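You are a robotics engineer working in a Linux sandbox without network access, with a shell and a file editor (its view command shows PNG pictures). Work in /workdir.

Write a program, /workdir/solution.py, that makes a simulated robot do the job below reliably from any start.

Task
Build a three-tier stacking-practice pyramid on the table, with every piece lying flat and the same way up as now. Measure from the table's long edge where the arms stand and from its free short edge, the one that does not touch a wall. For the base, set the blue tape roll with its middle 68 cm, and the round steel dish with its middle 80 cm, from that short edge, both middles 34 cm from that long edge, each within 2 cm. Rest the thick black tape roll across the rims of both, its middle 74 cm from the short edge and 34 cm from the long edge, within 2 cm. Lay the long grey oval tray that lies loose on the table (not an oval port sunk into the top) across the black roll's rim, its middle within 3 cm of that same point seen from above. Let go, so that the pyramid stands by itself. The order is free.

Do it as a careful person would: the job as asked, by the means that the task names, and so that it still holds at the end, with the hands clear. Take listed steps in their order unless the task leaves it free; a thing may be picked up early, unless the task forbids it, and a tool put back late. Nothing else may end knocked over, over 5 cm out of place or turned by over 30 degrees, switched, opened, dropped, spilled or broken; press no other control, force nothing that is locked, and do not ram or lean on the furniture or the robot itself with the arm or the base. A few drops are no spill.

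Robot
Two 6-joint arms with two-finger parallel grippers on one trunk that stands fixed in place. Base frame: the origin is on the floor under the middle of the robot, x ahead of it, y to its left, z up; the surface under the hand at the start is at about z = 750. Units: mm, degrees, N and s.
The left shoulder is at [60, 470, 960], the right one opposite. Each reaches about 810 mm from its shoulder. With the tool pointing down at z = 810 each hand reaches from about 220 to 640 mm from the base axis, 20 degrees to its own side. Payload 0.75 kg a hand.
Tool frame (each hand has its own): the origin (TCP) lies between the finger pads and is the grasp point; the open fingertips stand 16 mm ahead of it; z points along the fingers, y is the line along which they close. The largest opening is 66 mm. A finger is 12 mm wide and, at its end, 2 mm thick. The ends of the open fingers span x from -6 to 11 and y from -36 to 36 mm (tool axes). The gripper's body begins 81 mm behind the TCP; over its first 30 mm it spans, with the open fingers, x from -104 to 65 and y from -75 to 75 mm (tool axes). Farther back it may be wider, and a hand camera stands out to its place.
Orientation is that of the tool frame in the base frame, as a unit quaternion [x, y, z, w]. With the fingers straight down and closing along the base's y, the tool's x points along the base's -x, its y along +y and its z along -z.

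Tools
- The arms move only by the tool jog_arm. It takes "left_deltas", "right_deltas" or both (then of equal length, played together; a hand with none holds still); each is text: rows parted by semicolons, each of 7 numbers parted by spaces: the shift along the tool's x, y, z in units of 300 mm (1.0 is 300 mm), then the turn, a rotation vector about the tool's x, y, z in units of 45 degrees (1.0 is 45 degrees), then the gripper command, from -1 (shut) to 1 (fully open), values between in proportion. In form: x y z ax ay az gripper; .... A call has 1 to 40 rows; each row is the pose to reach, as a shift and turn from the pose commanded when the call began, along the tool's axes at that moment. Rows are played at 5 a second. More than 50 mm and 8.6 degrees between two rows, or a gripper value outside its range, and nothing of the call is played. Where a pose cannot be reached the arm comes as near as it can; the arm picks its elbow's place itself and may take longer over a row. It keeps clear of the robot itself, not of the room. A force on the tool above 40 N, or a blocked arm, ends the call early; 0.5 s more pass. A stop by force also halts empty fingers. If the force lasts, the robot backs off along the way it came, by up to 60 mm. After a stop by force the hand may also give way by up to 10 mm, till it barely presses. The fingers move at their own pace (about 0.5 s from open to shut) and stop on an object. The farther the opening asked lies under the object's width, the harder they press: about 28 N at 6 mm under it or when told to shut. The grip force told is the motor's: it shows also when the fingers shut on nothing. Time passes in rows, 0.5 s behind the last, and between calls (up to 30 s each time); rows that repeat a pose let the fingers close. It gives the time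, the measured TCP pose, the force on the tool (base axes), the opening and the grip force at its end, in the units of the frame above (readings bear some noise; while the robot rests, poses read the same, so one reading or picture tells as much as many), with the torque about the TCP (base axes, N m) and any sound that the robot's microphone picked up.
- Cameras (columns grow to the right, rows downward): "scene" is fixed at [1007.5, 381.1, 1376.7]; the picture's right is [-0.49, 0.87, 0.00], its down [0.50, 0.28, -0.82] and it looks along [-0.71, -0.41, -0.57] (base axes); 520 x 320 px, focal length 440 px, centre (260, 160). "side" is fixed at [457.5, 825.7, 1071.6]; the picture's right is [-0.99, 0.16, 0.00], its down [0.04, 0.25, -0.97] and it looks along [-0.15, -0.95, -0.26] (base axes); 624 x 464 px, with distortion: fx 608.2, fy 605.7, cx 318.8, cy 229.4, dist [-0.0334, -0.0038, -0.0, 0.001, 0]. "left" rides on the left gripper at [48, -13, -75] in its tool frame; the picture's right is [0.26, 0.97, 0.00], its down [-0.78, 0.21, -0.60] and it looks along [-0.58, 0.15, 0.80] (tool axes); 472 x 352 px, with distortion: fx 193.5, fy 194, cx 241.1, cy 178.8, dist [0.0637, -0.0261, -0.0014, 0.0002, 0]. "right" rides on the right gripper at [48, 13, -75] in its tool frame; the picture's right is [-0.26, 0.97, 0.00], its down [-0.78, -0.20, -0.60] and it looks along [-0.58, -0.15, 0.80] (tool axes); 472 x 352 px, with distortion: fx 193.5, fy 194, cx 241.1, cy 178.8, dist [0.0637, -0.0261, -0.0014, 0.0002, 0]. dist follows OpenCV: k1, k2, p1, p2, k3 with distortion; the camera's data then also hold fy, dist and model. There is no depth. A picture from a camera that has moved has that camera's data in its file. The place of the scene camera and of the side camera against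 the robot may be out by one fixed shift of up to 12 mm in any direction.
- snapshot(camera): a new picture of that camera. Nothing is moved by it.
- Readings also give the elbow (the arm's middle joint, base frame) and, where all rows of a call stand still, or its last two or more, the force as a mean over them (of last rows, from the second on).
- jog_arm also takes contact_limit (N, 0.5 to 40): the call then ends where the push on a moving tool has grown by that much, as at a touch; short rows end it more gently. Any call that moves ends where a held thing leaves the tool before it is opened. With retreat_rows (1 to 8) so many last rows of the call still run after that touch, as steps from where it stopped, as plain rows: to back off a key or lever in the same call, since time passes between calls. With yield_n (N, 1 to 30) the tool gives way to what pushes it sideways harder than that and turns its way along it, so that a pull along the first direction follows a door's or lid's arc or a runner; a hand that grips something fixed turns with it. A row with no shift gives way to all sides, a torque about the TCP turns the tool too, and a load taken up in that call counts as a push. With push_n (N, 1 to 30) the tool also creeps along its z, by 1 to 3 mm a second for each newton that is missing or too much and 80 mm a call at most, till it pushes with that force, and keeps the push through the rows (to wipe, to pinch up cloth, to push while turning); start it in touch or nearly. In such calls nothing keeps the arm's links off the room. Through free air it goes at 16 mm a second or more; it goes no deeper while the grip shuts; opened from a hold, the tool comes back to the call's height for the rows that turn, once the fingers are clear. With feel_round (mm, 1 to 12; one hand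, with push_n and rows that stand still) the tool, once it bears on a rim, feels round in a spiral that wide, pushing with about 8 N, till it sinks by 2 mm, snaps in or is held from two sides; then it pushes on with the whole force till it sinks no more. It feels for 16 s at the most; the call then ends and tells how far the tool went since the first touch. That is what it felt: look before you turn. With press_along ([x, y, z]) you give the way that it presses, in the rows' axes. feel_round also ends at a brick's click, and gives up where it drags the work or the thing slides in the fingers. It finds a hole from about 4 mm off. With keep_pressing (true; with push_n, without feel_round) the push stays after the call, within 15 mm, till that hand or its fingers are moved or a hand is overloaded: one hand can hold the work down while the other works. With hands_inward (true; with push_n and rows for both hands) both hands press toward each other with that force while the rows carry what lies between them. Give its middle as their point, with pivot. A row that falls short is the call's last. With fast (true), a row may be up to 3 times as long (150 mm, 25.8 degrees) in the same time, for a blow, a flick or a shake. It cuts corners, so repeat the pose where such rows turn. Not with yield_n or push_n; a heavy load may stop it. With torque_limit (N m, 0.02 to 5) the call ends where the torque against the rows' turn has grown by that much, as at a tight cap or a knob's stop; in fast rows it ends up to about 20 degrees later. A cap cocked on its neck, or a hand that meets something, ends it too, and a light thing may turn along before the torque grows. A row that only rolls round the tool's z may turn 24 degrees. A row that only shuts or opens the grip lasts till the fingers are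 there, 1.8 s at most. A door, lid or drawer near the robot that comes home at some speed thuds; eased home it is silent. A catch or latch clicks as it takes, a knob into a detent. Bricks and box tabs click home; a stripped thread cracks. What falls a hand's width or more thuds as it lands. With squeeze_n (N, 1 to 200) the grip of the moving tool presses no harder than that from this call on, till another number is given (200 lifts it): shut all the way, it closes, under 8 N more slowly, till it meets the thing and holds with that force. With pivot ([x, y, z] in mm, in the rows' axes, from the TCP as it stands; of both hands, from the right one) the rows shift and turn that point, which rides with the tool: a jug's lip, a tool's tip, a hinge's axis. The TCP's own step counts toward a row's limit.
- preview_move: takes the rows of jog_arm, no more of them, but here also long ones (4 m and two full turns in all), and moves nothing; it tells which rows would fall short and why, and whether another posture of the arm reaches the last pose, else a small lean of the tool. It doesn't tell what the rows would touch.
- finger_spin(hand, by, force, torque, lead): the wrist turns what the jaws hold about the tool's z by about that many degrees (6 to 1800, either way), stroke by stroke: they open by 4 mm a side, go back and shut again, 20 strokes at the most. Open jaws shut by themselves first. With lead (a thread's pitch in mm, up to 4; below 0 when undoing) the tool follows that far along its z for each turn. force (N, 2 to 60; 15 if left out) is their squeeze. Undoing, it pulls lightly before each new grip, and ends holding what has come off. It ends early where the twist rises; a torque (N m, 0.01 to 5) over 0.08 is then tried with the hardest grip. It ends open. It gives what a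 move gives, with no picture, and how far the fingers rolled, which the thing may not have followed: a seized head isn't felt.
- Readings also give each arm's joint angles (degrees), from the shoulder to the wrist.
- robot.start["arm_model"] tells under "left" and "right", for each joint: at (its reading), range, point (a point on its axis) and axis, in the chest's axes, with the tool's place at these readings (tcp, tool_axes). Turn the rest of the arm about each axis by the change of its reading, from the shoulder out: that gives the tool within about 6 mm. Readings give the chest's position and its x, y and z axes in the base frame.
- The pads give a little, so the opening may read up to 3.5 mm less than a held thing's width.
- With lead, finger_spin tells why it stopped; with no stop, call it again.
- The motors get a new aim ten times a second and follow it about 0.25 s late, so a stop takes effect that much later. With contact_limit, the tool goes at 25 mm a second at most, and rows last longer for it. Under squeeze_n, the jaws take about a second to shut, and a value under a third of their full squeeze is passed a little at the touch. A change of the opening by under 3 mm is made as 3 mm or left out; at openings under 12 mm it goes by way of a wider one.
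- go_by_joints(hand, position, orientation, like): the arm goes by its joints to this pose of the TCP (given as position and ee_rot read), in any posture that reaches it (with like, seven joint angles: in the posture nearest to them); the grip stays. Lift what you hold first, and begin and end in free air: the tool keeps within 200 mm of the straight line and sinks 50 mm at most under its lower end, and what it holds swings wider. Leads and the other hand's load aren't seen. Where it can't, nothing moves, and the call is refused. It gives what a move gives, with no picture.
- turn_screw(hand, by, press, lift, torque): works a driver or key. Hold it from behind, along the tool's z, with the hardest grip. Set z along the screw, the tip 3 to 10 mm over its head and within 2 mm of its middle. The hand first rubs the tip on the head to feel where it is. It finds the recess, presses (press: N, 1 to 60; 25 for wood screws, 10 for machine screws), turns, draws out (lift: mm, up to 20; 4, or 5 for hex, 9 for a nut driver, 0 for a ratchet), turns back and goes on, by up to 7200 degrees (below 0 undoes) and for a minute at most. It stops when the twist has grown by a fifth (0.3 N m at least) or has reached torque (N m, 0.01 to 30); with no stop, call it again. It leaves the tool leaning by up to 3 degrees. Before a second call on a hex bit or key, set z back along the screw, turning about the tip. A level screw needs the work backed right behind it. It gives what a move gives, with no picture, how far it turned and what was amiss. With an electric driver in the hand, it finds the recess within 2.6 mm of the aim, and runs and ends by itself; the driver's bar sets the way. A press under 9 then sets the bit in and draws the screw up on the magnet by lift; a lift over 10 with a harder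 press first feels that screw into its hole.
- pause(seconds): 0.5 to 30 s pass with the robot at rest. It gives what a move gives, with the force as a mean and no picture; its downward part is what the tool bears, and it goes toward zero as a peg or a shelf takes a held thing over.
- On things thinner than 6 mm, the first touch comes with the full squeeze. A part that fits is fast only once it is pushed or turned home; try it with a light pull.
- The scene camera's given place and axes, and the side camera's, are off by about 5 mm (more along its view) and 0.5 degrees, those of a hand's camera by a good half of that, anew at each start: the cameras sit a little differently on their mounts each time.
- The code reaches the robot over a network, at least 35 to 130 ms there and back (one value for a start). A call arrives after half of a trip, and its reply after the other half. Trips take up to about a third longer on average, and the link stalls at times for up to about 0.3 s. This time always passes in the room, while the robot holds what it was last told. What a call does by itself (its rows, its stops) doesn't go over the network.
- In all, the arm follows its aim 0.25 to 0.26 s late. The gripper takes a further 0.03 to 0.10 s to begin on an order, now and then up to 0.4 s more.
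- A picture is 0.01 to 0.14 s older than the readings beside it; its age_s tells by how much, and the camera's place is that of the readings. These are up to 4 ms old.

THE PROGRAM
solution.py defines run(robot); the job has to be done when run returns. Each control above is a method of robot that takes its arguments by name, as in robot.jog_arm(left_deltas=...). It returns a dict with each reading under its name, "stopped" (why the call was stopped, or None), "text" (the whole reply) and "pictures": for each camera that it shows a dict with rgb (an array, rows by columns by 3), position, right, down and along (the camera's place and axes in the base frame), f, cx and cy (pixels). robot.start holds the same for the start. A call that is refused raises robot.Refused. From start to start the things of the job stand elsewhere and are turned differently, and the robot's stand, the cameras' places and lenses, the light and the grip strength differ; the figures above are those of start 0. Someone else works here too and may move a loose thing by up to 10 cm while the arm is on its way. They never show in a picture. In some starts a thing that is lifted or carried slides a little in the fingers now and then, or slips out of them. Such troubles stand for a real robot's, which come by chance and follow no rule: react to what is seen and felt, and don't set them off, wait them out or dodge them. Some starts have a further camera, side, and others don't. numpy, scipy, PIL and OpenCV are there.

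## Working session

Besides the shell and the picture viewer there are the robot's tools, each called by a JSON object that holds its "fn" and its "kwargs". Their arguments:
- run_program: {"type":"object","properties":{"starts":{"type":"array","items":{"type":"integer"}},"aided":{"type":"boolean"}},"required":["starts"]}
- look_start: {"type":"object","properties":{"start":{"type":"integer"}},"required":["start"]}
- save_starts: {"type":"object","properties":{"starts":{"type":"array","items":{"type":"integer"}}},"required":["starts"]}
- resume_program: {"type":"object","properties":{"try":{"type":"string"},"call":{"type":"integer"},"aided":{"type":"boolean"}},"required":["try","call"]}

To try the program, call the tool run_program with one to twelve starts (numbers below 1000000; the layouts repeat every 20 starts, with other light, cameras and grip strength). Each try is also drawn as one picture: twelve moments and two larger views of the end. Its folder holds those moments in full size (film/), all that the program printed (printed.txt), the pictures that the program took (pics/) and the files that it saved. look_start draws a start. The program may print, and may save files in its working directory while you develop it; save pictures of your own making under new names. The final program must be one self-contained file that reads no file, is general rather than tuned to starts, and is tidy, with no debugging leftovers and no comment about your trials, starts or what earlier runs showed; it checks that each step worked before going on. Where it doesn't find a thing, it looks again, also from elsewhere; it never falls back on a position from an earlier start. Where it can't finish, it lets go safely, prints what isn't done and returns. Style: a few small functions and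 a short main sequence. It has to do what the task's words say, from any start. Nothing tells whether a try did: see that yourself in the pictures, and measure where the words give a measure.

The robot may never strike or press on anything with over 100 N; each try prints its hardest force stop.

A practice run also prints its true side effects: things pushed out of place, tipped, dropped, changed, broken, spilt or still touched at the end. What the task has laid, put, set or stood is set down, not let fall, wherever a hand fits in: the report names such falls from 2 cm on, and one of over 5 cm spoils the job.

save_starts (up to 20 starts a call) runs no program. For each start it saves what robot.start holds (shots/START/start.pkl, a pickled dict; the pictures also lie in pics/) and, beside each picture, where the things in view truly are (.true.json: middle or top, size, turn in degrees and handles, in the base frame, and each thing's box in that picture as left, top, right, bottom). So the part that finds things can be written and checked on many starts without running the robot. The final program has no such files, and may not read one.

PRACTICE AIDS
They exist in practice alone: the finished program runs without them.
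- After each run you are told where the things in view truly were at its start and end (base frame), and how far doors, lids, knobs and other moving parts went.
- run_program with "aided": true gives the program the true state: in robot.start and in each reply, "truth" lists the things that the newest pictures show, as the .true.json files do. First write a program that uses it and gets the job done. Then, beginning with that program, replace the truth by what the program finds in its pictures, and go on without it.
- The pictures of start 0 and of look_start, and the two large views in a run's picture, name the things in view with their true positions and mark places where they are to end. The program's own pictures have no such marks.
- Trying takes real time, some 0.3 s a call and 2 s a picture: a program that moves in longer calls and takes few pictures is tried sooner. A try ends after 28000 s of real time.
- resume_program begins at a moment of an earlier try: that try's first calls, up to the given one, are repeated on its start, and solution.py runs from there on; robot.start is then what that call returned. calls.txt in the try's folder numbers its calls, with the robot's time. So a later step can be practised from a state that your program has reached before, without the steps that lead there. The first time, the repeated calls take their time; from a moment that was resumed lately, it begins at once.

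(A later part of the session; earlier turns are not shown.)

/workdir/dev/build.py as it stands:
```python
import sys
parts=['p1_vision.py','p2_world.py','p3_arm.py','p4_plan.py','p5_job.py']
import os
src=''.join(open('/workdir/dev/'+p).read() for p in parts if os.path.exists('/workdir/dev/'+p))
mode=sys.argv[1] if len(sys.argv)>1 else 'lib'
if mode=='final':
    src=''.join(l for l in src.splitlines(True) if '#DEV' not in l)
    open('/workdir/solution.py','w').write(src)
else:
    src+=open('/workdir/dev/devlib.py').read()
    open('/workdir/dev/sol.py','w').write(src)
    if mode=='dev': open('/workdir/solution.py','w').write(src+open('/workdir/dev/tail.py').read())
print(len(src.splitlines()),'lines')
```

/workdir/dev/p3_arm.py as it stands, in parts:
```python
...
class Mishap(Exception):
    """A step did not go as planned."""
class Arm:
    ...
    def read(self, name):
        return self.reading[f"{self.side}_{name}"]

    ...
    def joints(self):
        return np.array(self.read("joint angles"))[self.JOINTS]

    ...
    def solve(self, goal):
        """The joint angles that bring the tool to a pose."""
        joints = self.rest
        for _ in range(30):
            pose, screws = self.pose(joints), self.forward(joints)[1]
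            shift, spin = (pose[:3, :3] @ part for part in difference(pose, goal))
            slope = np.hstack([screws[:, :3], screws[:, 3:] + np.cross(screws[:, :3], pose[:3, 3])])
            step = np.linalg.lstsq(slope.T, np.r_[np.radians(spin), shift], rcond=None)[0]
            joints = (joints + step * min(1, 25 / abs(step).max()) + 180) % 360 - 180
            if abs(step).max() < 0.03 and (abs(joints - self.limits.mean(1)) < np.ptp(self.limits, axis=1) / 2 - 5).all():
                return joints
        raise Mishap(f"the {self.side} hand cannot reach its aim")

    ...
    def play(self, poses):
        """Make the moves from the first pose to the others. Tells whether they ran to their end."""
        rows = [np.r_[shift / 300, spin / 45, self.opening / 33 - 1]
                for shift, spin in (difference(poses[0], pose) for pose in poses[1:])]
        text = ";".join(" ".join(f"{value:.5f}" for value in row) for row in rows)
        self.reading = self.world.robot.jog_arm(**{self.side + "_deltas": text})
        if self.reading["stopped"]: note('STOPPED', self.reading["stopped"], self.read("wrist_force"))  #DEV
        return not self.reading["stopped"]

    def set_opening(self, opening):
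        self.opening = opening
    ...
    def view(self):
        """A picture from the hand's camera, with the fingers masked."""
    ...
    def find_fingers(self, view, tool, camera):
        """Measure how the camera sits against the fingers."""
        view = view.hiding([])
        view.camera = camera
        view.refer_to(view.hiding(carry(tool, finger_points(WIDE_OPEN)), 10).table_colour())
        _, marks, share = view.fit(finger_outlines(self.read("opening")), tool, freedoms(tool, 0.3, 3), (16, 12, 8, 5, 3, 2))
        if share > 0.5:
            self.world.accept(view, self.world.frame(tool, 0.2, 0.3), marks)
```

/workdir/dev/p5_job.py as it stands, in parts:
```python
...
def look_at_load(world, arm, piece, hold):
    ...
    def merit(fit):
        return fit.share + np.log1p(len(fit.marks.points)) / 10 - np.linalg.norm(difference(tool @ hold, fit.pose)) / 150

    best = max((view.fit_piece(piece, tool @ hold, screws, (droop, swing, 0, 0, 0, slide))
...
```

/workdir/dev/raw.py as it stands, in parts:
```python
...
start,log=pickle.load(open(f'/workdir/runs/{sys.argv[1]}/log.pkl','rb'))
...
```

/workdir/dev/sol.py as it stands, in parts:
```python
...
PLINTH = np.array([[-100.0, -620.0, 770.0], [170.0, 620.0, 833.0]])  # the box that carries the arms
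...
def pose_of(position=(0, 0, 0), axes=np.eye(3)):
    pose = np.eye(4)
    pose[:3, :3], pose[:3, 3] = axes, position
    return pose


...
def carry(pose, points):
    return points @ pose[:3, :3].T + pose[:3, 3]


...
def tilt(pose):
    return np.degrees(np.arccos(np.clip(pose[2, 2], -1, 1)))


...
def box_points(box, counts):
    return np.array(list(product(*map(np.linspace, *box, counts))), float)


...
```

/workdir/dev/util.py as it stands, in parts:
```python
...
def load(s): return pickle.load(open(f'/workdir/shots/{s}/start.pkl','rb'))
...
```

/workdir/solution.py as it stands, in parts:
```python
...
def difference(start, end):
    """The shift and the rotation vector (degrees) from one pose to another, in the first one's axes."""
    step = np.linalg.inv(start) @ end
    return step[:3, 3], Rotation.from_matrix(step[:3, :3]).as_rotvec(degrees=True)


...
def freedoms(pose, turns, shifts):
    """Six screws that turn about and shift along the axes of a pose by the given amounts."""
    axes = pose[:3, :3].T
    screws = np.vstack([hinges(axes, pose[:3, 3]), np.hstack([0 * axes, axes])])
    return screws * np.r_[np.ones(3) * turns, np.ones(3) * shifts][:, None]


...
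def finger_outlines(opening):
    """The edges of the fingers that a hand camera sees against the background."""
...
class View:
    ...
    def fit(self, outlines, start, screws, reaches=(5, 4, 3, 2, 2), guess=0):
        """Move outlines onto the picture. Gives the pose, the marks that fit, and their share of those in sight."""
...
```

```bash
cd /workdir/runs; grep -v '  go' 010_start45/notes.txt | cut -c1-220; echo; grep -v '  go' 010_start41/notes.txt | cut -c1-220
```

```text
[1] new body oval tray [ 277.6 -215.9  750. ] tilt 0.1 flat score 1.00 least 0.65 sur 3
[1] new body black tape roll [241.8  44.2 750. ] tilt 0.2 flat score 0.77 least 0.65 sur 6
[1] new body steel dish [ 414.4 -140.2  749.9] tilt 0.6 flat score 0.85 least 0.65 sur 10
[1] new body blue tape roll [255.1 231.9 750. ] tilt 0.4 flat score 0.89 least 0.65 sur 7
[25] corner guess [156. 797.]
[28] state oval  [-212 -267  -73] t0 d[-3  1  0] | black [-247   -9  -25] t0 d[-2  0  0] | steel [ -75 -133    0] t1 d[-3  1 -1] | blue  [-232  118    0] t0 d[-2 -2  1]
[28] plan blue tape roll left cost 5 tilt 0 at [-7.4 46.6] turn -0 r [269.8 524.1] to [492.3 118.8 750. ]
[35] at grasp [-0.6 -0.6 -0.6] [ 0.2  0.  -0. ]
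[36] shut 15.2 [-0.2  0.   0.1] [ 0.1  0.1 -0. ] [2.4, -2.7, 6.8]
[38] load 1.00 66 [-0.   0.8 -0.3] [-0.7  0.1  0.1] tilt 1.4 15.2 d[-1 -3 -1]
[39] carried at 44
[40] carried at 44
[41] carried at 44
[43] load 0.99 66 [-0.4  0.1 -0.2] [ 0.1  0.3 -0.2] tilt 0.6 15.2 d[-1 -3 -1]
[51] state oval  [-212 -269  -73] t0 d[-3 -1  0] | black [-246  -12  -25] t0 d[-1 -3  0] | steel [ -75 -136    0] t0 d[-3 -2  0] | blue  [-1  0  0] t0 d[-3 -2  1]
[51] plan steel dish right cost 13 tilt 14 at [ -7.9 -48.6] turn -15 r [412.4 544.9] to [491.8   0.6 750. ]
[55] new body steel dish [ 443.5 -170.5  750. ] tilt 0.1 flat score 0.74 least 0.72 sur 3
[59] new body steel dish [ 454.8 -186.5  750.2] tilt 0.1 flat score 0.92 least 0.80 sur 3
[61] state oval  [-212 -270  -73] t0 d[-3 -2  0] | black [-247  -12  -25] t0 d[-1 -3  0] | steel [ -36 -188    0] t0 d[-5 -3  0] | blue  [-1 -1  0] t0 d[-3 -3  1]
[61] plan steel dish right cost 13 tilt 14 at [ 15.6 -46.7] turn -30 r [438.2 543.9] to [491.4   0.5 750. ]
[68] at grasp [-0.7  0.1 -2.8] [-0.2 -0.5  0.1]
[69] shut 3.3 [-1.6  2.4 -3.1] [-0.3 -0.3 -0.5] [-4.4, -4.5, 6.5]
[71] load 1.00 40 [ 2.3 -2.  -8.4] [-8.7 -1.7 -1.3] tilt 9.5 2.0 d[-3 -2 -2]
[73] carried at 75
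[74] carried at 75
[75] carried at 75
[77] load 1.00 39 [-0.1  0.3 -1.3] [ 0.3 -0.1  0. ] tilt 1.0 2.0 d[-4 -1 -3]
[84] state oval  [-211 -269  -73] t0 d[-2 -1  0] | black [-246  -12  -25] t0 d[-1 -3  0] | blue  [-1 -1  0] t0 d[-3 -3  0] | steel [2 0 1] t0 d[-3 -2  0]
[84] plan black tape roll left cost 17 tilt 0 at [-6.8 47.7] turn 30 r [413.7 549.2] to [491.2  61.2 775. ]
[91] at grasp [0.5 2.1 0.9] [-0.4  0.1 -0.4]
[92] shut 19.5 [0.1 2.5 1.6] [-0.5  0.2 -0.4] [-1.8, 1.9, 5.5]
[94] load 1.00 35 [ 1.4 -1.1  2.6] [-5.3 -1.9  0.5] tilt 5.5 19.5 d[ 0 -5  2]
[96] carried at 77
[97] carried at 77
[98] carried at 77
[100] load 0.97 38 [ 0.2  2.4 -0.9] [2.3 0.5 0.5] tilt 2.3 19.5 d[ 1 -5  0]
[107] state oval  [-211 -270  -73] t0 d[-2 -2  0] | blue  [ 0 -1  0] t0 d[-2 -3  1] | steel [ 3 -2  1] t1 d[-3 -3  0] | black [-1  1  0] t0 d[-1 -2  0]
[107] plan oval tray right cost 72 tilt 30 at [ -0.2 -26.2] turn -15 r [244.1 581.7] to [491.3  62.1 823. ]
[115] at grasp [  0.7   1.5 -12.9] [-0.5  0.1  0.5]
[122] state oval  [-211 -270  -73] t0 d[-2 -2  0] | blue  [ 0 -1  0] t0 d[-2 -3  0] | steel [ 3 -3  1] t1 d[-3 -4  0] | black [-1  0 -1] t1 d[-1 -3 -1]
[122] plan oval tray right cost 73 tilt 30 at [ 2.8 26.2] turn -60 r [303.6 579.2] to [491.7  62.5 823. ]
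[129] at grasp [0.6 0.4 0.5] [-0.1 -0.1  0.2]
[130] shut 2.6 [-0.9 -0.3  0.9] [ 0.2 -0.2  0.8] [-6.0, -5.7, 9.6]
[132] load 1.00 31 [-0.7  0.7 -6.7] [ 2.8 -2.6  1.4] tilt 4.1 1.3 d[-4 -3 -4]
[133] carried at 36
[135] carried at 56
[137] carried at 105
[138] carried at 105
[140] load 0.89 32 [-0.   0.1 -1.4] [ 0.7 -1.1  0.1] tilt 1.5 1.3 d[-2 -1 -6]
[148] state blue  [ 0 -1  0] t0 d[-2 -3  0] | steel [ 4 -2  2] t2 d[-2 -3  1] | black [-2  0 -1] t1 d[-2 -3 -1] | oval  [ 1 -4  0] t0 d[-4 -4  0]

[1] new body oval tray [ 258.5 -222.1  750. ] tilt 0.0 flat score 1.00 least 0.65 sur 3
[1] new body black tape roll [284.9 -37.5 750. ] tilt 0.3 flat score 0.89 least 0.65 sur 6
[1] new body steel dish [ 370.4 -233.6  750.1] tilt 0.3 flat score 1.00 least 0.65 sur 4
[1] new body blue tape roll [363.3 118.6 750. ] tilt 0.1 flat score 1.00 least 0.65 sur 2
[25] corner guess [ 99. 803.]
[28] state oval  [-166 -283  -73] t0 d[ 3 -2  0] | black [-143 -102  -26] t0 d[ 2 -2 -1] | steel [ -57 -238    0] t0 d[3 0 0] | blue  [-68  -8   0] t0 d[ 2 -1  1]
[28] plan blue tape roll left cost 0 tilt 0 at [-36.4 -30. ] turn -0 r [467.  503.2] to [434.6 125.7 750. ]
[36] new body blue tape roll [326.2 174.4 750.1] tilt 0.1 flat score 0.60 least 0.72 sur 3
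[38] state oval  [-165 -283  -73] t0 d[ 4 -2  0] | black [-143 -102  -26] t0 d[ 2 -2 -1] | steel [ -56 -238    0] t1 d[4 0 0] | blue  [-108   48    0] t0 d[ 1 -2  1]
[38] plan blue tape roll left cost 0 tilt 0 at [25.4 39.8] turn -0 r [387.  501.3] to [434.2 126.  750. ]
[45] at grasp [ 0.1 -1.4 -0.8] [-0.1  0.1 -0.2]
[46] shut 17.4 [-0.3 -0.8 -0.2] [-0.  -0.2 -0.3] [7.7, -7.0, 10.4]
[48] load 1.00 73 [-0.  -1.5 -0.1] [-1.   0.8  0.5] tilt 1.5 17.4 d[ 1 -2  0]
[49] carried at 41
[50] carried at 41
[52] load 1.00 75 [-0.5 -0.2 -0.9] [-0.6  1.3 -0.1] tilt 1.4 17.4 d[ 2 -2 -1]
[60] state oval  [-165 -283  -73] t0 d[ 4 -2  0] | black [-142 -102  -26] t0 d[ 3 -2 -1] | steel [ -56 -238    0] t1 d[4 0 0] | blue  [ 0 -2  0] t0 d[2 0 1]
[60] plan steel dish right cost 4 tilt 14 at [-19.3 -45.3] turn -0 r [322.  514.3] to [433.8   5.9 750. ]
[67] at grasp [ 1.9  1.  -1.8] [0.1 0.1 0.2]
[68] shut 4.8 [ 0.5  2.8 -2. ] [-0.3 -0.2  0.4] [-5.2, -4.4, 6.9]
[70] load 1.00 49 [ 0.8 -1.9 -8.5] [-7.7  3.3 -0.9] tilt 9.0 3.3 d[ 5  0 -1]
[72] carried at 68
[74] carried at 78
[75] carried at 78
[77] load 0.94 47 [-0.5 -0.3 -0.3] [-1.3  0.7  0.2] tilt 2.3 3.3 d[ 2 -1  1]
[85] state oval  [-165 -282  -73] t0 d[ 4 -1  0] | black [-142 -102  -26] t0 d[ 3 -2 -1] | blue  [ 0 -3  0] t0 d[ 2 -1  0] | steel [3 0 1] t0 d[3 0 0]
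[85] plan black tape roll left cost 5 tilt 0 at [-6.8 47.7] turn -0 r [510.7 515. ] to [432.6  65.9 775. ]
[92] at grasp [ 0.3 -1.5 -0.3] [ 0.3 -0.4 -0.1]
[93] shut 17.4 [ 1.3 -1.2  0.2] [ 0.3 -0.1 -0.2] [5.1, -11.4, 10.0]
[94] STOPPED stopped in row 4 (left hand): the held thing left the tool; the commanded pose is now the measured one [5.2, -11.3, 0.9]
[98] new body black tape roll [290.9 -31.5 749.9] tilt 0.1 flat score 0.89 least 0.65 sur 5
[100] state oval  [-164 -283  -73] t0 d[ 5 -2  1] | blue  [ 0 -3  0] t0 d[ 2 -1  0] | steel [ 3 -1  0] t1 d[ 3 -1 -1] | black [-141  -99  -25] t0 d[ 4 -2  0]
[100] plan black tape roll left cost 4 tilt 0 at [-45.   17.2] turn -0 r [517.9 507.4] to [432.2  67.3 775. ]
[109] at grasp [ 0.2 -0.2  2.5] [ 0.1  0.2 -0. ]
[110] shut 18.0 [-0.3  0.4  2.5] [-0.   0.  -0.4] [0.7, -0.1, 0.2]
[113] load 0.96 72 [-2.  -2.7 -0.3] [-0.4  0.5 -2. ] tilt 1.1 18.0 d[ 6 -2  0]
[115] carried at 56
[116] carried at 56
[118] load 0.91 68 [ 0.1  0.1 -0.7] [-0.1  0.3  0.1] tilt 0.4 18.0 d[ 6 -2 -1]
[125] state oval  [-164 -283  -73] t0 d[ 5 -2  1] | blue  [ 1 -3  0] t0 d[ 3 -1  1] | steel [ 4 -1  0] t1 d[ 4 -1 -1] | black [-2  1 -1] t0 d[ 3 -2 -1]
[125] plan oval tray right cost 55 tilt 30 at [ 2.8 26.2] turn -45 r [289.1 550.1] to [431.8  68.3 823. ]
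[133] at grasp [-2.9 -3.  -0.3] [ 0.4 -0.4 -0.5]
[134] shut 3.0 [-2.8 -2.6 -0.3] [ 0.3 -0.3  0.3] [-0.2, 0.9, 5.4]
[136] load 1.00 35 [ 2.1 -1.2  1.4] [-3.  -2.9  2.5] tilt 2.9 1.5 d[ 0 -4  5]
[137] carried at 44
[139] carried at 105
[140] carried at 105
[141] carried at 105
[143] load 0.95 37 [-2.3  6.  -6.2] [ 9.5  0.9 -2.3] tilt 9.7 1.5 d[ 3 -1  0]
[152] state blue  [ 1 -4  0] t0 d[ 3 -1  1] | steel [ 4 -1  0] t1 d[ 4 -1 -1] | black [-4  1  0] t0 d[ 1 -2  0] | oval  [ 0 -1  0] t1 d[ 3 -3  0]
```

View /workdir/runs/010_start45/film.png

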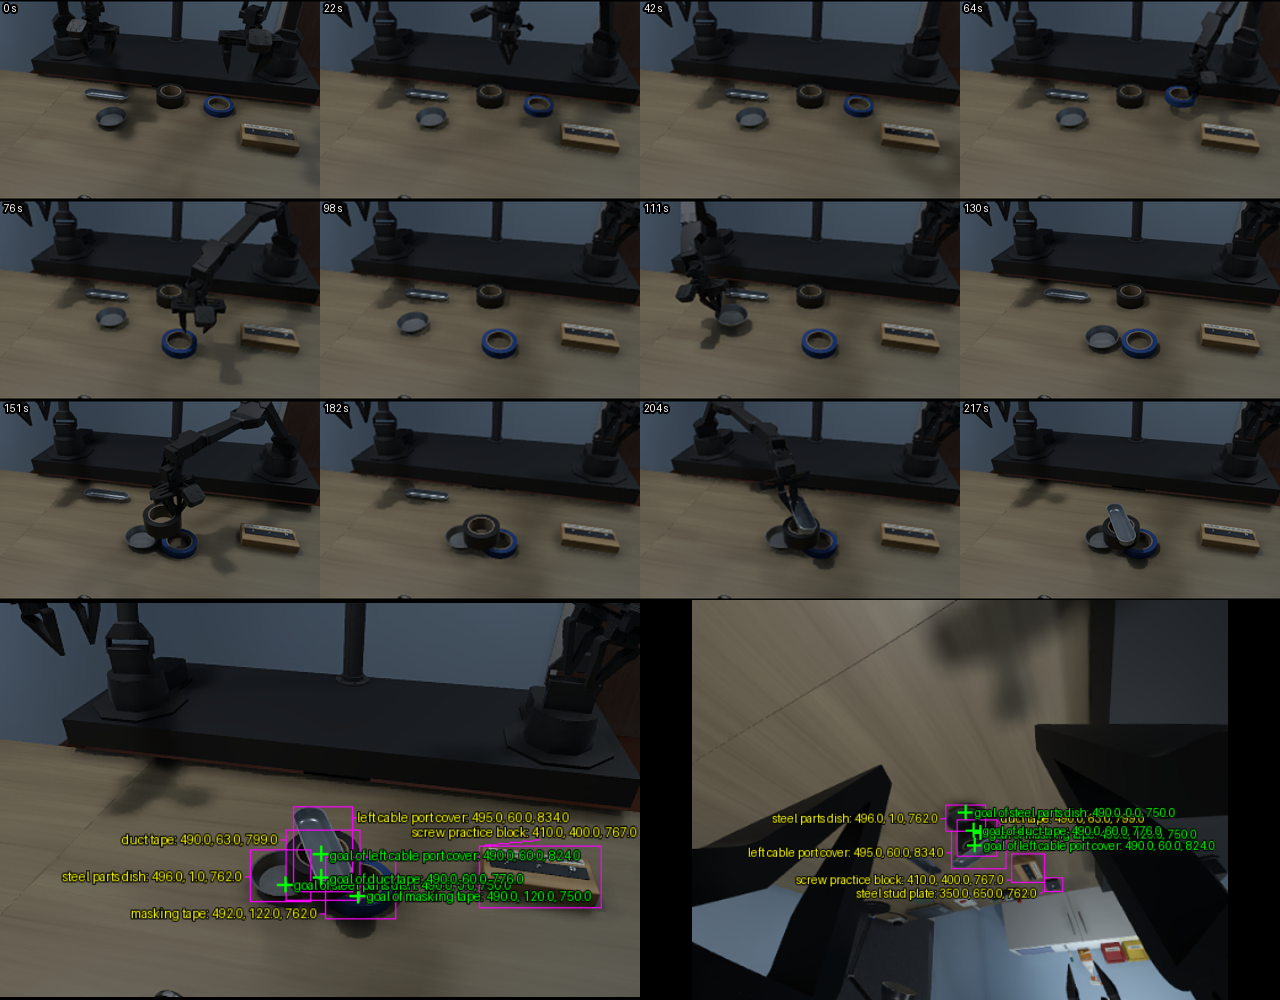

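```bash
cd /workdir/runs; awk -F'[][]' '$2>=107 && $2<=131' 010_start45/notes.txt | cut -c1-220; cat ../dev/raw.py ../dev/pv.py
```

```text
[107] state oval  [-211 -270  -73] t0 d[-2 -2  0] | blue  [ 0 -1  0] t0 d[-2 -3  1] | steel [ 3 -2  1] t1 d[-3 -3  0] | black [-1  1  0] t0 d[-1 -2  0]
[107] plan oval tray right cost 72 tilt 30 at [ -0.2 -26.2] turn -15 r [244.1 581.7] to [491.3  62.1 823. ]
[108]   go right [ 242.9 -296.9  930. ] err [1.5 0.7 2.3] 0.7 F [13.4, 3.2, 0.4] r234 lead [ 0.1 -1.   0.3  0.1 -0.2 -0.1]
[110]   go right [ 251.4 -227.6  811.1] err [-2.5 -1.5 -3.3] 0.8 F [1.8, 0.5, 5.6] r230 lead [ 0.1  1.   0.2  0.1 -0.2 -0.1]
[113]   go right [ 254.1 -207.   775.7] err [-2.7 -7.5 10.4] 0.9 F [-6.4, -8.4, 6.8] r244 lead [ 1.3  1.  -1.4  0.1 -0.7 -0.1]
[114]   go right [ 254.1 -207.   775.7] err [-2.  -6.9  9.9] 0.8 F [-6.0, -7.3, 6.1] r244 lead [ 2.5  3.9 -2.4  0.1 -1.2 -0.1]
[115] at grasp [  0.7   1.5 -12.9] [-0.5  0.1  0.5]
[117]   go right [ 249.8 -234.8  823.8] err [  2.9 -11.7  12.2] 2.3 F [10.8, 9.3, -7.9] r227 lead [ 3.3 -1.  -1.4 -0.1 -1.7  0.1]
[118]   go right [ 249.8 -234.8  823.8] err [-7.8 -2.7 -4.5] 1.3 F [-8.3, -8.2, 3.9] r227 lead [ 2.6  0.8 -2.3 -0.2 -1.4 -0.6]
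[119]   go right [ 236.9 -300.   930. ] err [  6.9 -10.1   3.9] 2.7 F [1.7, 3.1, -10.7] r233 lead [-0.1 -1.  -1.8 -0.1  0.2  0.1]
[121]   go right [ 340. -390. 1070.] err [ 0.7 -0.  -2.7] 0.8 F [-11.8, -1.1, -8.5] r414 lead [-0.1  1.  -0.3 -0.1  0.2  0.1]
[122] state oval  [-211 -270  -73] t0 d[-2 -2  0] | blue  [ 0 -1  0] t0 d[-2 -3  0] | steel [ 3 -3  1] t1 d[-3 -4  0] | black [-1  0 -1] t1 d[-1 -3 -1]
[122] plan oval tray right cost 73 tilt 30 at [ 2.8 26.2] turn -60 r [303.6 579.2] to [491.7  62.5 823. ]
[123]   go right [ 316.9 -300.1  930. ] err [ 2.3 -1.9  0.3] 0.7 F [2.0, -1.1, 6.4] r312 lead [ 0.1  1.   0.3  0.1 -0.2 -0.1]
[125]   go right [ 308.9 -231.   811.1] err [0.5 0.1 0.9] 0.3 F [3.3, 0.5, 6.8] r296 lead [ 0.1  1.   0.4  0.1 -0.2 -0.1]
[128]   go right [ 306.5 -210.5  775.7] err [-0.2 -0.1 -0.8] 0.2 F [-7.1, -6.3, 6.4] r304 lead [ 0.1  1.  -0.3  0.1 -0.3 -0.1]
[129] at grasp [0.6 0.4 0.5] [-0.1 -0.1  0.2]
[130] shut 2.6 [-0.9 -0.3  0.9] [ 0.2 -0.2  0.8] [-6.0, -5.7, 9.6]
[131]   go right [ 306.8 -209.2  817.3] err [-0.1 -0.3 -0.3] 0.9 F [-0.9, -0.6, -9.1] r305 lead [ 0.1 -1.  -0.1 -0.1  0.   0.1]
import sys,pickle,cv2,numpy as np
# usage: raw.py RUN call...   raw pictures of snapshot calls (1-based)
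start,log=pickle.load(open(f'/workdir/runs/{sys.argv[1]}/log.pkl','rb'))
ims=[]
for c in sys.argv[2:]:
    n,kw,r=log[int(c)-1]
    im=list(r['pictures'].values())[0]['rgb']
    im=(255*(im/255.)**.7).astype(np.uint8)[...,::-1].copy()
    im=cv2.resize(im,(472,352))
    cv2.putText(im,c,(3,345),0,.6,(0,255,255),1)
    ims.append(im)
n=4 if len(ims)>6 else 3 if len(ims)>4 else 2;ims+=[0*ims[0]]*(-len(ims)%n)
cv2.imwrite('/workdir/pics/a.png',np.vstack([np.hstack(ims[i:i+n]) for i in range(0,len(ims),n)]))
"""pv.py RUN lo-hi[,call..]: passive replay with per-view details and annotated pictures"""
import sys,numpy as np,cv2,sol,passive
from sol import *
run='/workdir/runs/'+sys.argv[1]
sel=set()
for c in sys.argv[2].split(','):
    lo,hi=(c.split('-')*2)[:2];sel|=set(range(int(lo),int(hi)+1))
ims=[];rec=[]
_acc=Estimate.accept
def acc(self,view,body,marks,*a,**k):
    r=_acc(self,view,body,marks,*a,**k);rec.append('acc n%d s%.0f%s'%(len(marks.points),sol.TRACE[-1],'' if r else ' REJ'));return r
Estimate.accept=acc
_fp=View.fit_piece
inseek=[0]
def fp(self,piece,start,screws,*a,**k):
    r=_fp(self,piece,start,screws,*a,**k)
    if not inseek[0]:
        d=self.project(carry(r[0],np.array([[0,0,piece.height]])))-self.project(carry(start,np.array([[0,0,piece.height]])))
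        rec.append('%s sh%.2f in%.2f px%.1f'%(piece.name[:5],r[2],self.shown(piece,r[0]),np.linalg.norm(d)))
    return r
View.fit_piece=fp
_sk=World.seek
def sk(self,view,piece,*a,**k):
    inseek[0]=1;r=_sk(self,view,piece,*a,**k);inseek[0]=0;rec.append('seek %s %s'%(piece.name[:5],r));return r
World.seek=sk
class Done(Exception): pass
def on_view(world,i,kind,found,but):
    if i in sel:
        print(i,kind,'; '.join(rec[-14:]))
        print('     ',' '.join('%s %s'%(p.name[:5],np.round(passive.error(world,p)).astype(int)) for p in PIECES if passive.error(world,p) is not None), '| L',world.amounts[world.arms[0].errors[6:]]*Arm.JOINT_ERRORS,'R',world.amounts[world.arms[1].errors[6:]]*Arm.JOINT_ERRORS)
        ims.append(cv2.resize(sol.DRAWN[-1],(472,352))[...,::-1])
    rec.clear()
    if i>=max(sel): raise Done
try: passive.replay(run,on_view)
except Done: pass
ims=ims[:16]
n=4 if len(ims)>6 else 3 if len(ims)>4 else 2;ims+=[0*ims[0]]*(-len(ims)%n)
cv2.imwrite('/workdir/pics/a.png',np.vstack([np.hstack(ims[i:i+n]) for i in range(0,len(ims),n)]))
```

```bash
cd /workdir/dev; export OMP_NUM_THREADS=1; python raw.py 010_start45 109 111 115 120; python - <<'E'
import pickle,numpy as np
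s,l=pickle.load(open('/workdir/runs/010_start45/log.pkl','rb'))
for i in range(107,121):
    n,kw,r=l[i]
    print(i+1,n,r.get('right_position'),r.get('right_joint angles'),r.get('right_wrist_force'),r.get('stopped'))
print(l[112][2]['text'][:1500])
print(s['arm_model']['right']['range'])
E
```

```text
108 jog_arm [244.6, -298.6, 934.9] [23.1, -26.7, 0.0, 146.4, 35.4, 47.3, -91.0] [13.4, 3.2, 0.4] None
109 snapshot None None None None
110 jog_arm [248.5, -234.2, 809.0] [38.8, 5.8, 0.0, 147.9, 79.0, 19.5, -128.1] [1.8, 0.5, 5.6] None
111 snapshot None None None None
112 jog_arm [247.7, -234.6, 808.2] [39.2, 5.9, 0.0, 147.9, 78.7, 19.1, -127.7] [2.3, 2.1, 3.7] None
113 jog_arm [250.9, -218.6, 786.6] [41.2, 12.7, 0.0, 145.7, 94.4, 18.6, -141.9] [-6.4, -8.4, 6.8] None
114 jog_arm [251.1, -218.3, 785.8] [41.2, 12.9, 0.0, 145.6, 95.1, 18.6, -142.6] [-6.0, -7.3, 6.1] None
115 snapshot None None None None
116 jog_arm [251.4, -218.0, 785.9] [41.3, 12.9, 0.0, 145.5, 95.2, 18.6, -142.6] [-6.2, -7.1, 6.3] None
117 jog_arm [252.6, -249.1, 836.7] [34.2, -1.6, 0.0, 149.8, 70.2, 23.2, -120.5] [10.8, 9.3, -7.9] None
118 jog_arm [242.1, -240.4, 819.5] [38.2, 2.3, 0.0, 149.0, 71.3, 21.0, -119.8] [-8.3, -8.2, 3.9] None
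119 jog_arm [244.0, -310.7, 936.0] [19.2, -26.8, 0.0, 146.1, 35.2, 51.4, -90.2] [1.7, 3.1, -10.7] None
120 snapshot None None None None
121 jog_arm [338.8, -389.0, 1070.1] [10.0, -16.2, 0.0, 105.8, 9.1, 86.0, -72.2] [-11.8, -1.1, -8.5] None
time: 171.5
left_position: [334.0, 399.2, 1074.3]
left_ee_rot: [0.663, 0.743, -0.053, 0.071]
left_wrist_force: [7.1, -2.1, 2.1]
left_wrist_torque: [0.11, 0.09, -0.02]
left_opening: 66.0
left_gripper_force: 0.1
left_joint angles: [7.8, -16.9, 0.0, 105.7, 9.5, 87.9, -75.8]
left_elbow: [30.0, 473.9, 1264.1]
right_position: [250.9, -218.6, 786.6]
right_ee_rot: [0.697, -0.67, -0.147, -0.206]
right_wrist_force: [-6.4, -8.4, 6.8]
right_wrist_torque: [0.18, 0.16, 0.15]
right_opening: 28.1
right_gripper_force: 0.0
right_joint angles: [41.2, 12.7, 0.0, 145.7, 94.4, 18.6, -141.9]
right_elbow: [152.8, -387.9, 1240.1]
right hand out of reach, approached as far as the arm can: row 3 (row 3: the arm would meet the robot's body; short by 13.0 mm and 0.0 degrees)
right joints allow a turn about the tool's z of: [140.0, -20.0]
chest position: [-0.0, 0.1, 959.9]
chest axes: [[1.0, 0.0, 0.0], [0.0, 1.0, 0.0], [0.0, 0.0, 1.0]]
[[-175.0, 175.0], [-104.0, 70.0], [0.0, 0.0], [2.0, 178.0], [-175.0, 175.0], [-105.0, 126.0], [-175.0, 175.0]]
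```

View /workdir/pics/a.png

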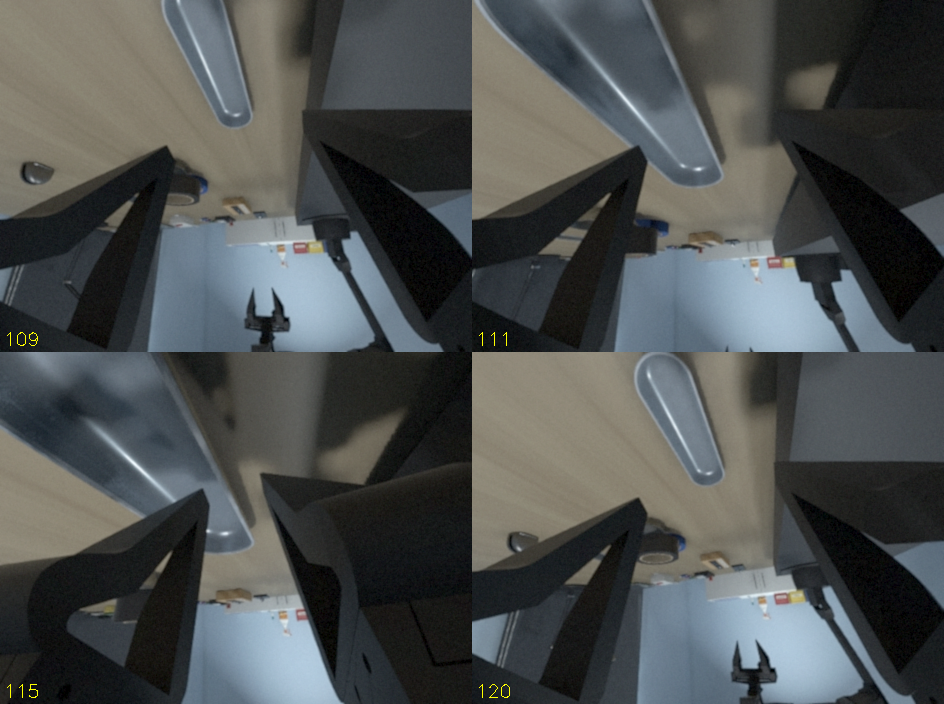

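```bash
cd /workdir/dev; export OMP_NUM_THREADS=1; cat > plinth.py <<'E'
import pickle,glob,numpy as np,sys
from sol import *
pts=np.vstack([box_points([[-104,-75,-81],[65,75,-81]],(18,16,1))])
for f in sorted(glob.glob('/workdir/runs/0*/log.pkl')):
    try: s,l=pickle.load(open(f,'rb'))
    except Exception as e: continue
    best=None
    for i,e in enumerate(l):
        n,kw,r=e[:3]
        if n!='jog_arm': continue
        for side in ('left','right'):
            if side+'_deltas' not in kw: continue
            P=pose_of(r[side+'_position'],Rotation.from_quat(r[side+'_ee_rot']).as_matrix())
            q=carry(P,pts)
            d=np.maximum(np.maximum(PLINTH[0]-q,q-PLINTH[1]),0)
            k=np.argmin(np.linalg.norm(d,axis=1)); dist=np.linalg.norm(d[k])
            if 'out of reach' in r['text']:
                t=[x for x in r['text'].split('\n') if 'out of reach' in x][0]
                print('   ',f.split('/')[-2],i+1,side,'dist %.0f'%dist,q[k],t[60:200])
            if best is None or dist<best[0]: best=(dist,i+1,side,q[k],pts[k],180-tilt(P),P[:3,3])
    if best and best[0]<25: print(f.split('/')[-2],'%.0f'%best[0],*best[1:5],'%.0f'%best[5],best[6])
E
python plinth.py
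```

```text
004_start0 6 222 right [ 176.2 -344.8  822.9] [ 65.  75. -81.] 32 [ 254. -253.  779.]
005_start1 5 125 left [150.6 -50.4 838.5] [ 65. -75. -81.] 12 [ 233.3 -126.7  777.2]
005_start2 6 101 left [171.   85.6 838.8] [ 65. -75. -81.] 18 [273.3 137.5 781.7]
005_start3 11 124 left [181.5  78.1 821.6] [ 65. -75. -81.] 32 [253.1 -20.  781. ]
005_start4 0 167 right [168.1  -9.1 832. ] [ 65.  75. -81.] 32 [287.1 -45.  800.9]
005_start5 23 36 left [178.5 352.8 854.2] [ 65.  75. -81.] 1 [253.2 289.4 771.7]
005_start6 10 94 left [179.4 106.5 834.3] [ 65. -75. -81.] 20 [286.2 154.2 782.1]
    006_start10 77 right dist 216 [386.1 -53.7 817.4] ow 1 (row 1: the arm can't take that pose from this posture; short by 0.0 mm and 4.0 degrees)
006_start10 12 114 left [180.5 195.4 838.7] [ 65. -75. -81.] 21 [294.9 179.6 783.3]
006_start11 15 153 right [ 185.1 -338.   834.2] [ 35.2  75.  -81. ] 29 [ 250.6 -263.5  774.3]
006_start12 13 201 left [180.6  27.3 839.9] [ 65. -75. -81.] 19 [294.7  36.8 782.4]
006_start13 12 145 right [ 179.3 -260.8  840. ] [ 65.  75. -81.] 28 [ 262.7 -170.7  803.5]
006_start14 23 37 left [179.7 386.1 853.8] [ 65. -75. -81.] 1 [271.1 421.3 771.2]
006_start8 16 124 left [184.2  30.5 840.6] [ 65. -75. -81.] 20 [274.6 -43.1 787.5]
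    006_start9 75 right dist 219 [389.  -60.8 814.8] ow 1 (row 1: the arm can't take that pose from this posture; short by 0.0 mm and 5.0 degrees)
    006_start9 150 right dist 112 [269.    6.3 884.4] ow 1 (row 1: the arm can't take that pose from this posture; short by 0.0 mm and 3.0 degrees)
006_start9 20 162 left [189.2  64.7 838.5] [ 65.  75. -81.] 29 [306.3  25.6 804.4]
009_start15 19 112 right [ 164.5 -335.9  852.3] [ 65.  75. -81.] 4 [ 241.3 -265.5  777.8]
009_start16 6 94 left [170.9  99.9 838.7] [ 65. -45. -81.] 20 [265.3 128.4 783.1]
009_start17 11 105 right [ 181.1 -366.8  820.8] [ 65.  75. -81.] 28 [ 253.5 -271.6  774.8]
009_start19 15 102 right [ 184.8 -364.2  836.9] [  5.4  75.  -81. ] 30 [ 264.6 -316.2  777.3]
009_start29 25 37 left [178.4 425.7 856.1] [ 65.  75. -81.] 2 [259.5 374.  771.5]
010_start40 10 111 right [ 179.8 -343.5  823.7] [ 65.  75. -81.] 31 [ 258.9 -253.2  779.1]
010_start42 7 91 left [171.2  94.2 839.6] [ 65. -75. -81.] 20 [281.3  57.2 785.6]
010_start44 16 37 left [138.  171.8 849. ] [-104.  -75.  -81.] 1 [249.7 237.6 770.4]
    010_start45 113 right dist 3 [ 172.5 -289.8  833.5] ow 3 (row 3: the arm would meet the robot's body; short by 13.0 mm and 0.0 degrees)
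    010_start45 114 right dist 3 [ 172.6 -289.5  832.6] ow 2 (row 2: the arm would meet the robot's body; short by 12.0 mm and 1.0 degrees)
010_start45 3 113 right [ 172.5 -289.8  833.5] [ 35.2  75.  -81. ] 29 [ 250.9 -218.6  786.6]
010_start46 14 107 left [177.3  19.9 844.7] [ 65. -75. -81.] 10 [245.3 -61.  772.3]
010_start48 7 91 left [166.4 -64.4 839.7] [ 65. -65. -81.] 21 [276.5 -55.1 786.7]
```

```bash
cd /workdir/runs; ls 010_start45 010_start45/film; du -sh . ; df -h /workdir | tail -1; head -c 600 010_start45/calls.txt; cat 010_start45/printed.txt; cd /workdir; python dev/build.py final; awk 'length>120 {print FILENAME": "FNR": "length}' solution.py; python -m pyflakes solution.py 2>&1 | head; grep -n 'note\|draw\|OPT\|TRACE\|EVENTS' solution.py
```

```text
010_start45:
calls.txt
film
film.png
loads.pkl
log.pkl
m0.jpg
m1.jpg
m2.jpg
m3.jpg
notes.txt
pics
printed.txt
solution.py

010_start45/film:
00_0s.png
01_22s.png
02_42s.png
03_64s.png
04_76s.png
05_98s.png
06_111s.png
07_130s.png
08_151s.png
09_182s.png
10_204s.png
11_217s.png
1.6G	.
/dev/vda        252G  3.4G   78G   5% /
1 0.1 s snapshot
2 2.8 s jog_arm
3 2.9 s snapshot
4 7.2 s jog_arm
5 7.3 s snapshot
6 11.2 s jog_arm
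7 11.2 s snapshot
8 14.7 s jog_arm
9 14.8 s snapshot
10 17.2 s jog_arm
11 17.3 s snapshot
12 21.6 s jog_arm
13 21.7 s snapshot
14 25.6 s jog_arm
15 25.6 s snapshot
16 29.1 s jog_arm
17 29.2 s snapshot
18 33.0 s jog_arm
19 33.1 s snapshot
20 36.8 s jog_arm
21 36.9 s snapshot
22 40.1 s jog_arm
23 40.2 s snapshot
24 42.2 s jog_arm
25 42.3 s snapshot
26 48.0 s jog_arm
27 51.6 s jog_arm
28 51.7 s snapshot
29 56.2 s jog_arm
30 56.3 s snapshot
31 58.4 s jog_arm
32 58.5 s snapshot
33 59.9 s jog_arm
34 6Looking again: the steel dish is not where it was.
Looking again: the fingers did not get round the oval tray.
The pyramid stands.
calls 148 cpu 11
1030 lines
solution.py: 637: 122
solution.py: 698: 125
solution.py: 921: 121
python3.13: No module named pyflakes
732:    """The pose, back along the fingers, from which a hand closes in and to which it withdraws."""
988:def withdraw(world, plan):
989:    """Let go, draw the fingers out, look at the result and go to rest. Gives the pieces seen."""
1018:        seen = withdraw(world, plan) if plan else set().union(*map(look_round, world.arms))
```

```bash
cd /workdir/dev; python - <<'E'
import re
def sub(f,a,b):
    s=open(f).read(); assert s.count(a)==1,(f,a,s.count(a)); open(f,'w').write(s.replace(a,b))
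sub('p3_arm.py','''            if abs(step).max() < 0.03 and (abs(joints - self.limits.mean(1)) < np.ptp(self.limits, axis=1) / 2 - 5).all():
''','''            if abs(step).max() < 0.03 and ((self.limits - joints[:, None]) * [-1, 1]).min() > 5:
''')
sub('p3_arm.py','''        _, marks, share = view.fit(finger_outlines(self.read("opening")), tool, freedoms(tool, 0.3, 3), (16, 12, 8, 5, 3, 2))
''','''        outlines = finger_outlines(self.read("opening"))
        _, marks, share = view.fit(outlines, tool, freedoms(tool, 0.3, 3), (16, 12, 8, 5, 3, 2))
''')
sub('p5_job.py','''        return fit.share + np.log1p(len(fit.marks.points)) / 10 - np.linalg.norm(difference(tool @ hold, fit.pose)) / 150
''','''        change = np.linalg.norm(difference(tool @ hold, fit.pose))
        return fit.share + np.log1p(len(fit.marks.points)) / 10 - change / 150
''')
sub('p3_arm.py','''        self.reading = self.world.robot.jog_arm(**{self.side + "_deltas": text})
''','''        try:
            self.reading = self.world.robot.jog_arm(**{self.side + "_deltas": text})
        except self.world.robot.Refused as refusal:
            raise Mishap(f"a move of the {self.side} arm was refused ({refusal})") from refusal
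''')
E
python build.py final; cd ..; awk 'length>120 {print FILENAME": "FNR": "length}' solution.py; python - <<'E'
import ast,collections
src=open('/workdir/solution.py').read(); t=ast.parse(src)
defs=[n.name for n in ast.walk(t) if isinstance(n,(ast.FunctionDef,ast.ClassDef))]
top=[x.id for n in t.body if isinstance(n,ast.Assign) for tg in n.targets for x in ast.walk(tg) if isinstance(x,ast.Name)]
imps=[(a.asname or a.name) for n in t.body if isinstance(n,(ast.Import,ast.ImportFrom)) for a in n.names]
use=collections.Counter([n.id for n in ast.walk(t) if isinstance(n,ast.Name) and isinstance(n.ctx,ast.Load)]+[n.attr for n in ast.walk(t) if isinstance(n,ast.Attribute) and isinstance(n.ctx,ast.Load)])
print('unused',[d for d in defs+top+imps if not use[d]])
# unused locals
for f in ast.walk(t):
    if isinstance(f,ast.FunctionDef):
        st={n.id for n in ast.walk(f) if isinstance(n,ast.Name) and isinstance(n.ctx,ast.Store)}|{a.arg for a in f.args.args}
        ld={n.id for n in ast.walk(f) if isinstance(n,ast.Name) and isinstance(n.ctx,ast.Load)}
        if st-ld-{'_','self'}: print(f.name,st-ld-{'_','self'})
st={n.attr for n in ast.walk(t) if isinstance(n,ast.Attribute) and isinstance(n.ctx,ast.Store)}
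print('attrs never read',[a for a in st if not use[a]])
import solution
E
```

```text
1035 lines
unused ['run']
withdraw {'world'}
attrs never read []
```

```bash
cd /workdir/dev; sed -i 's/def withdraw(world, plan):/def withdraw(plan):/; s/seen = withdraw(world, plan) if plan/seen = withdraw(plan) if plan/' p5_job.py; python build.py final; cd ..; python -c "import solution"; grep -n 'withdraw' solution.py
```

```text
1035 lines
736:    """The pose, back along the fingers, from which a hand closes in and to which it withdraws."""
993:def withdraw(plan):
1023:        seen = withdraw(plan) if plan else set().union(*map(look_round, world.arms))
```

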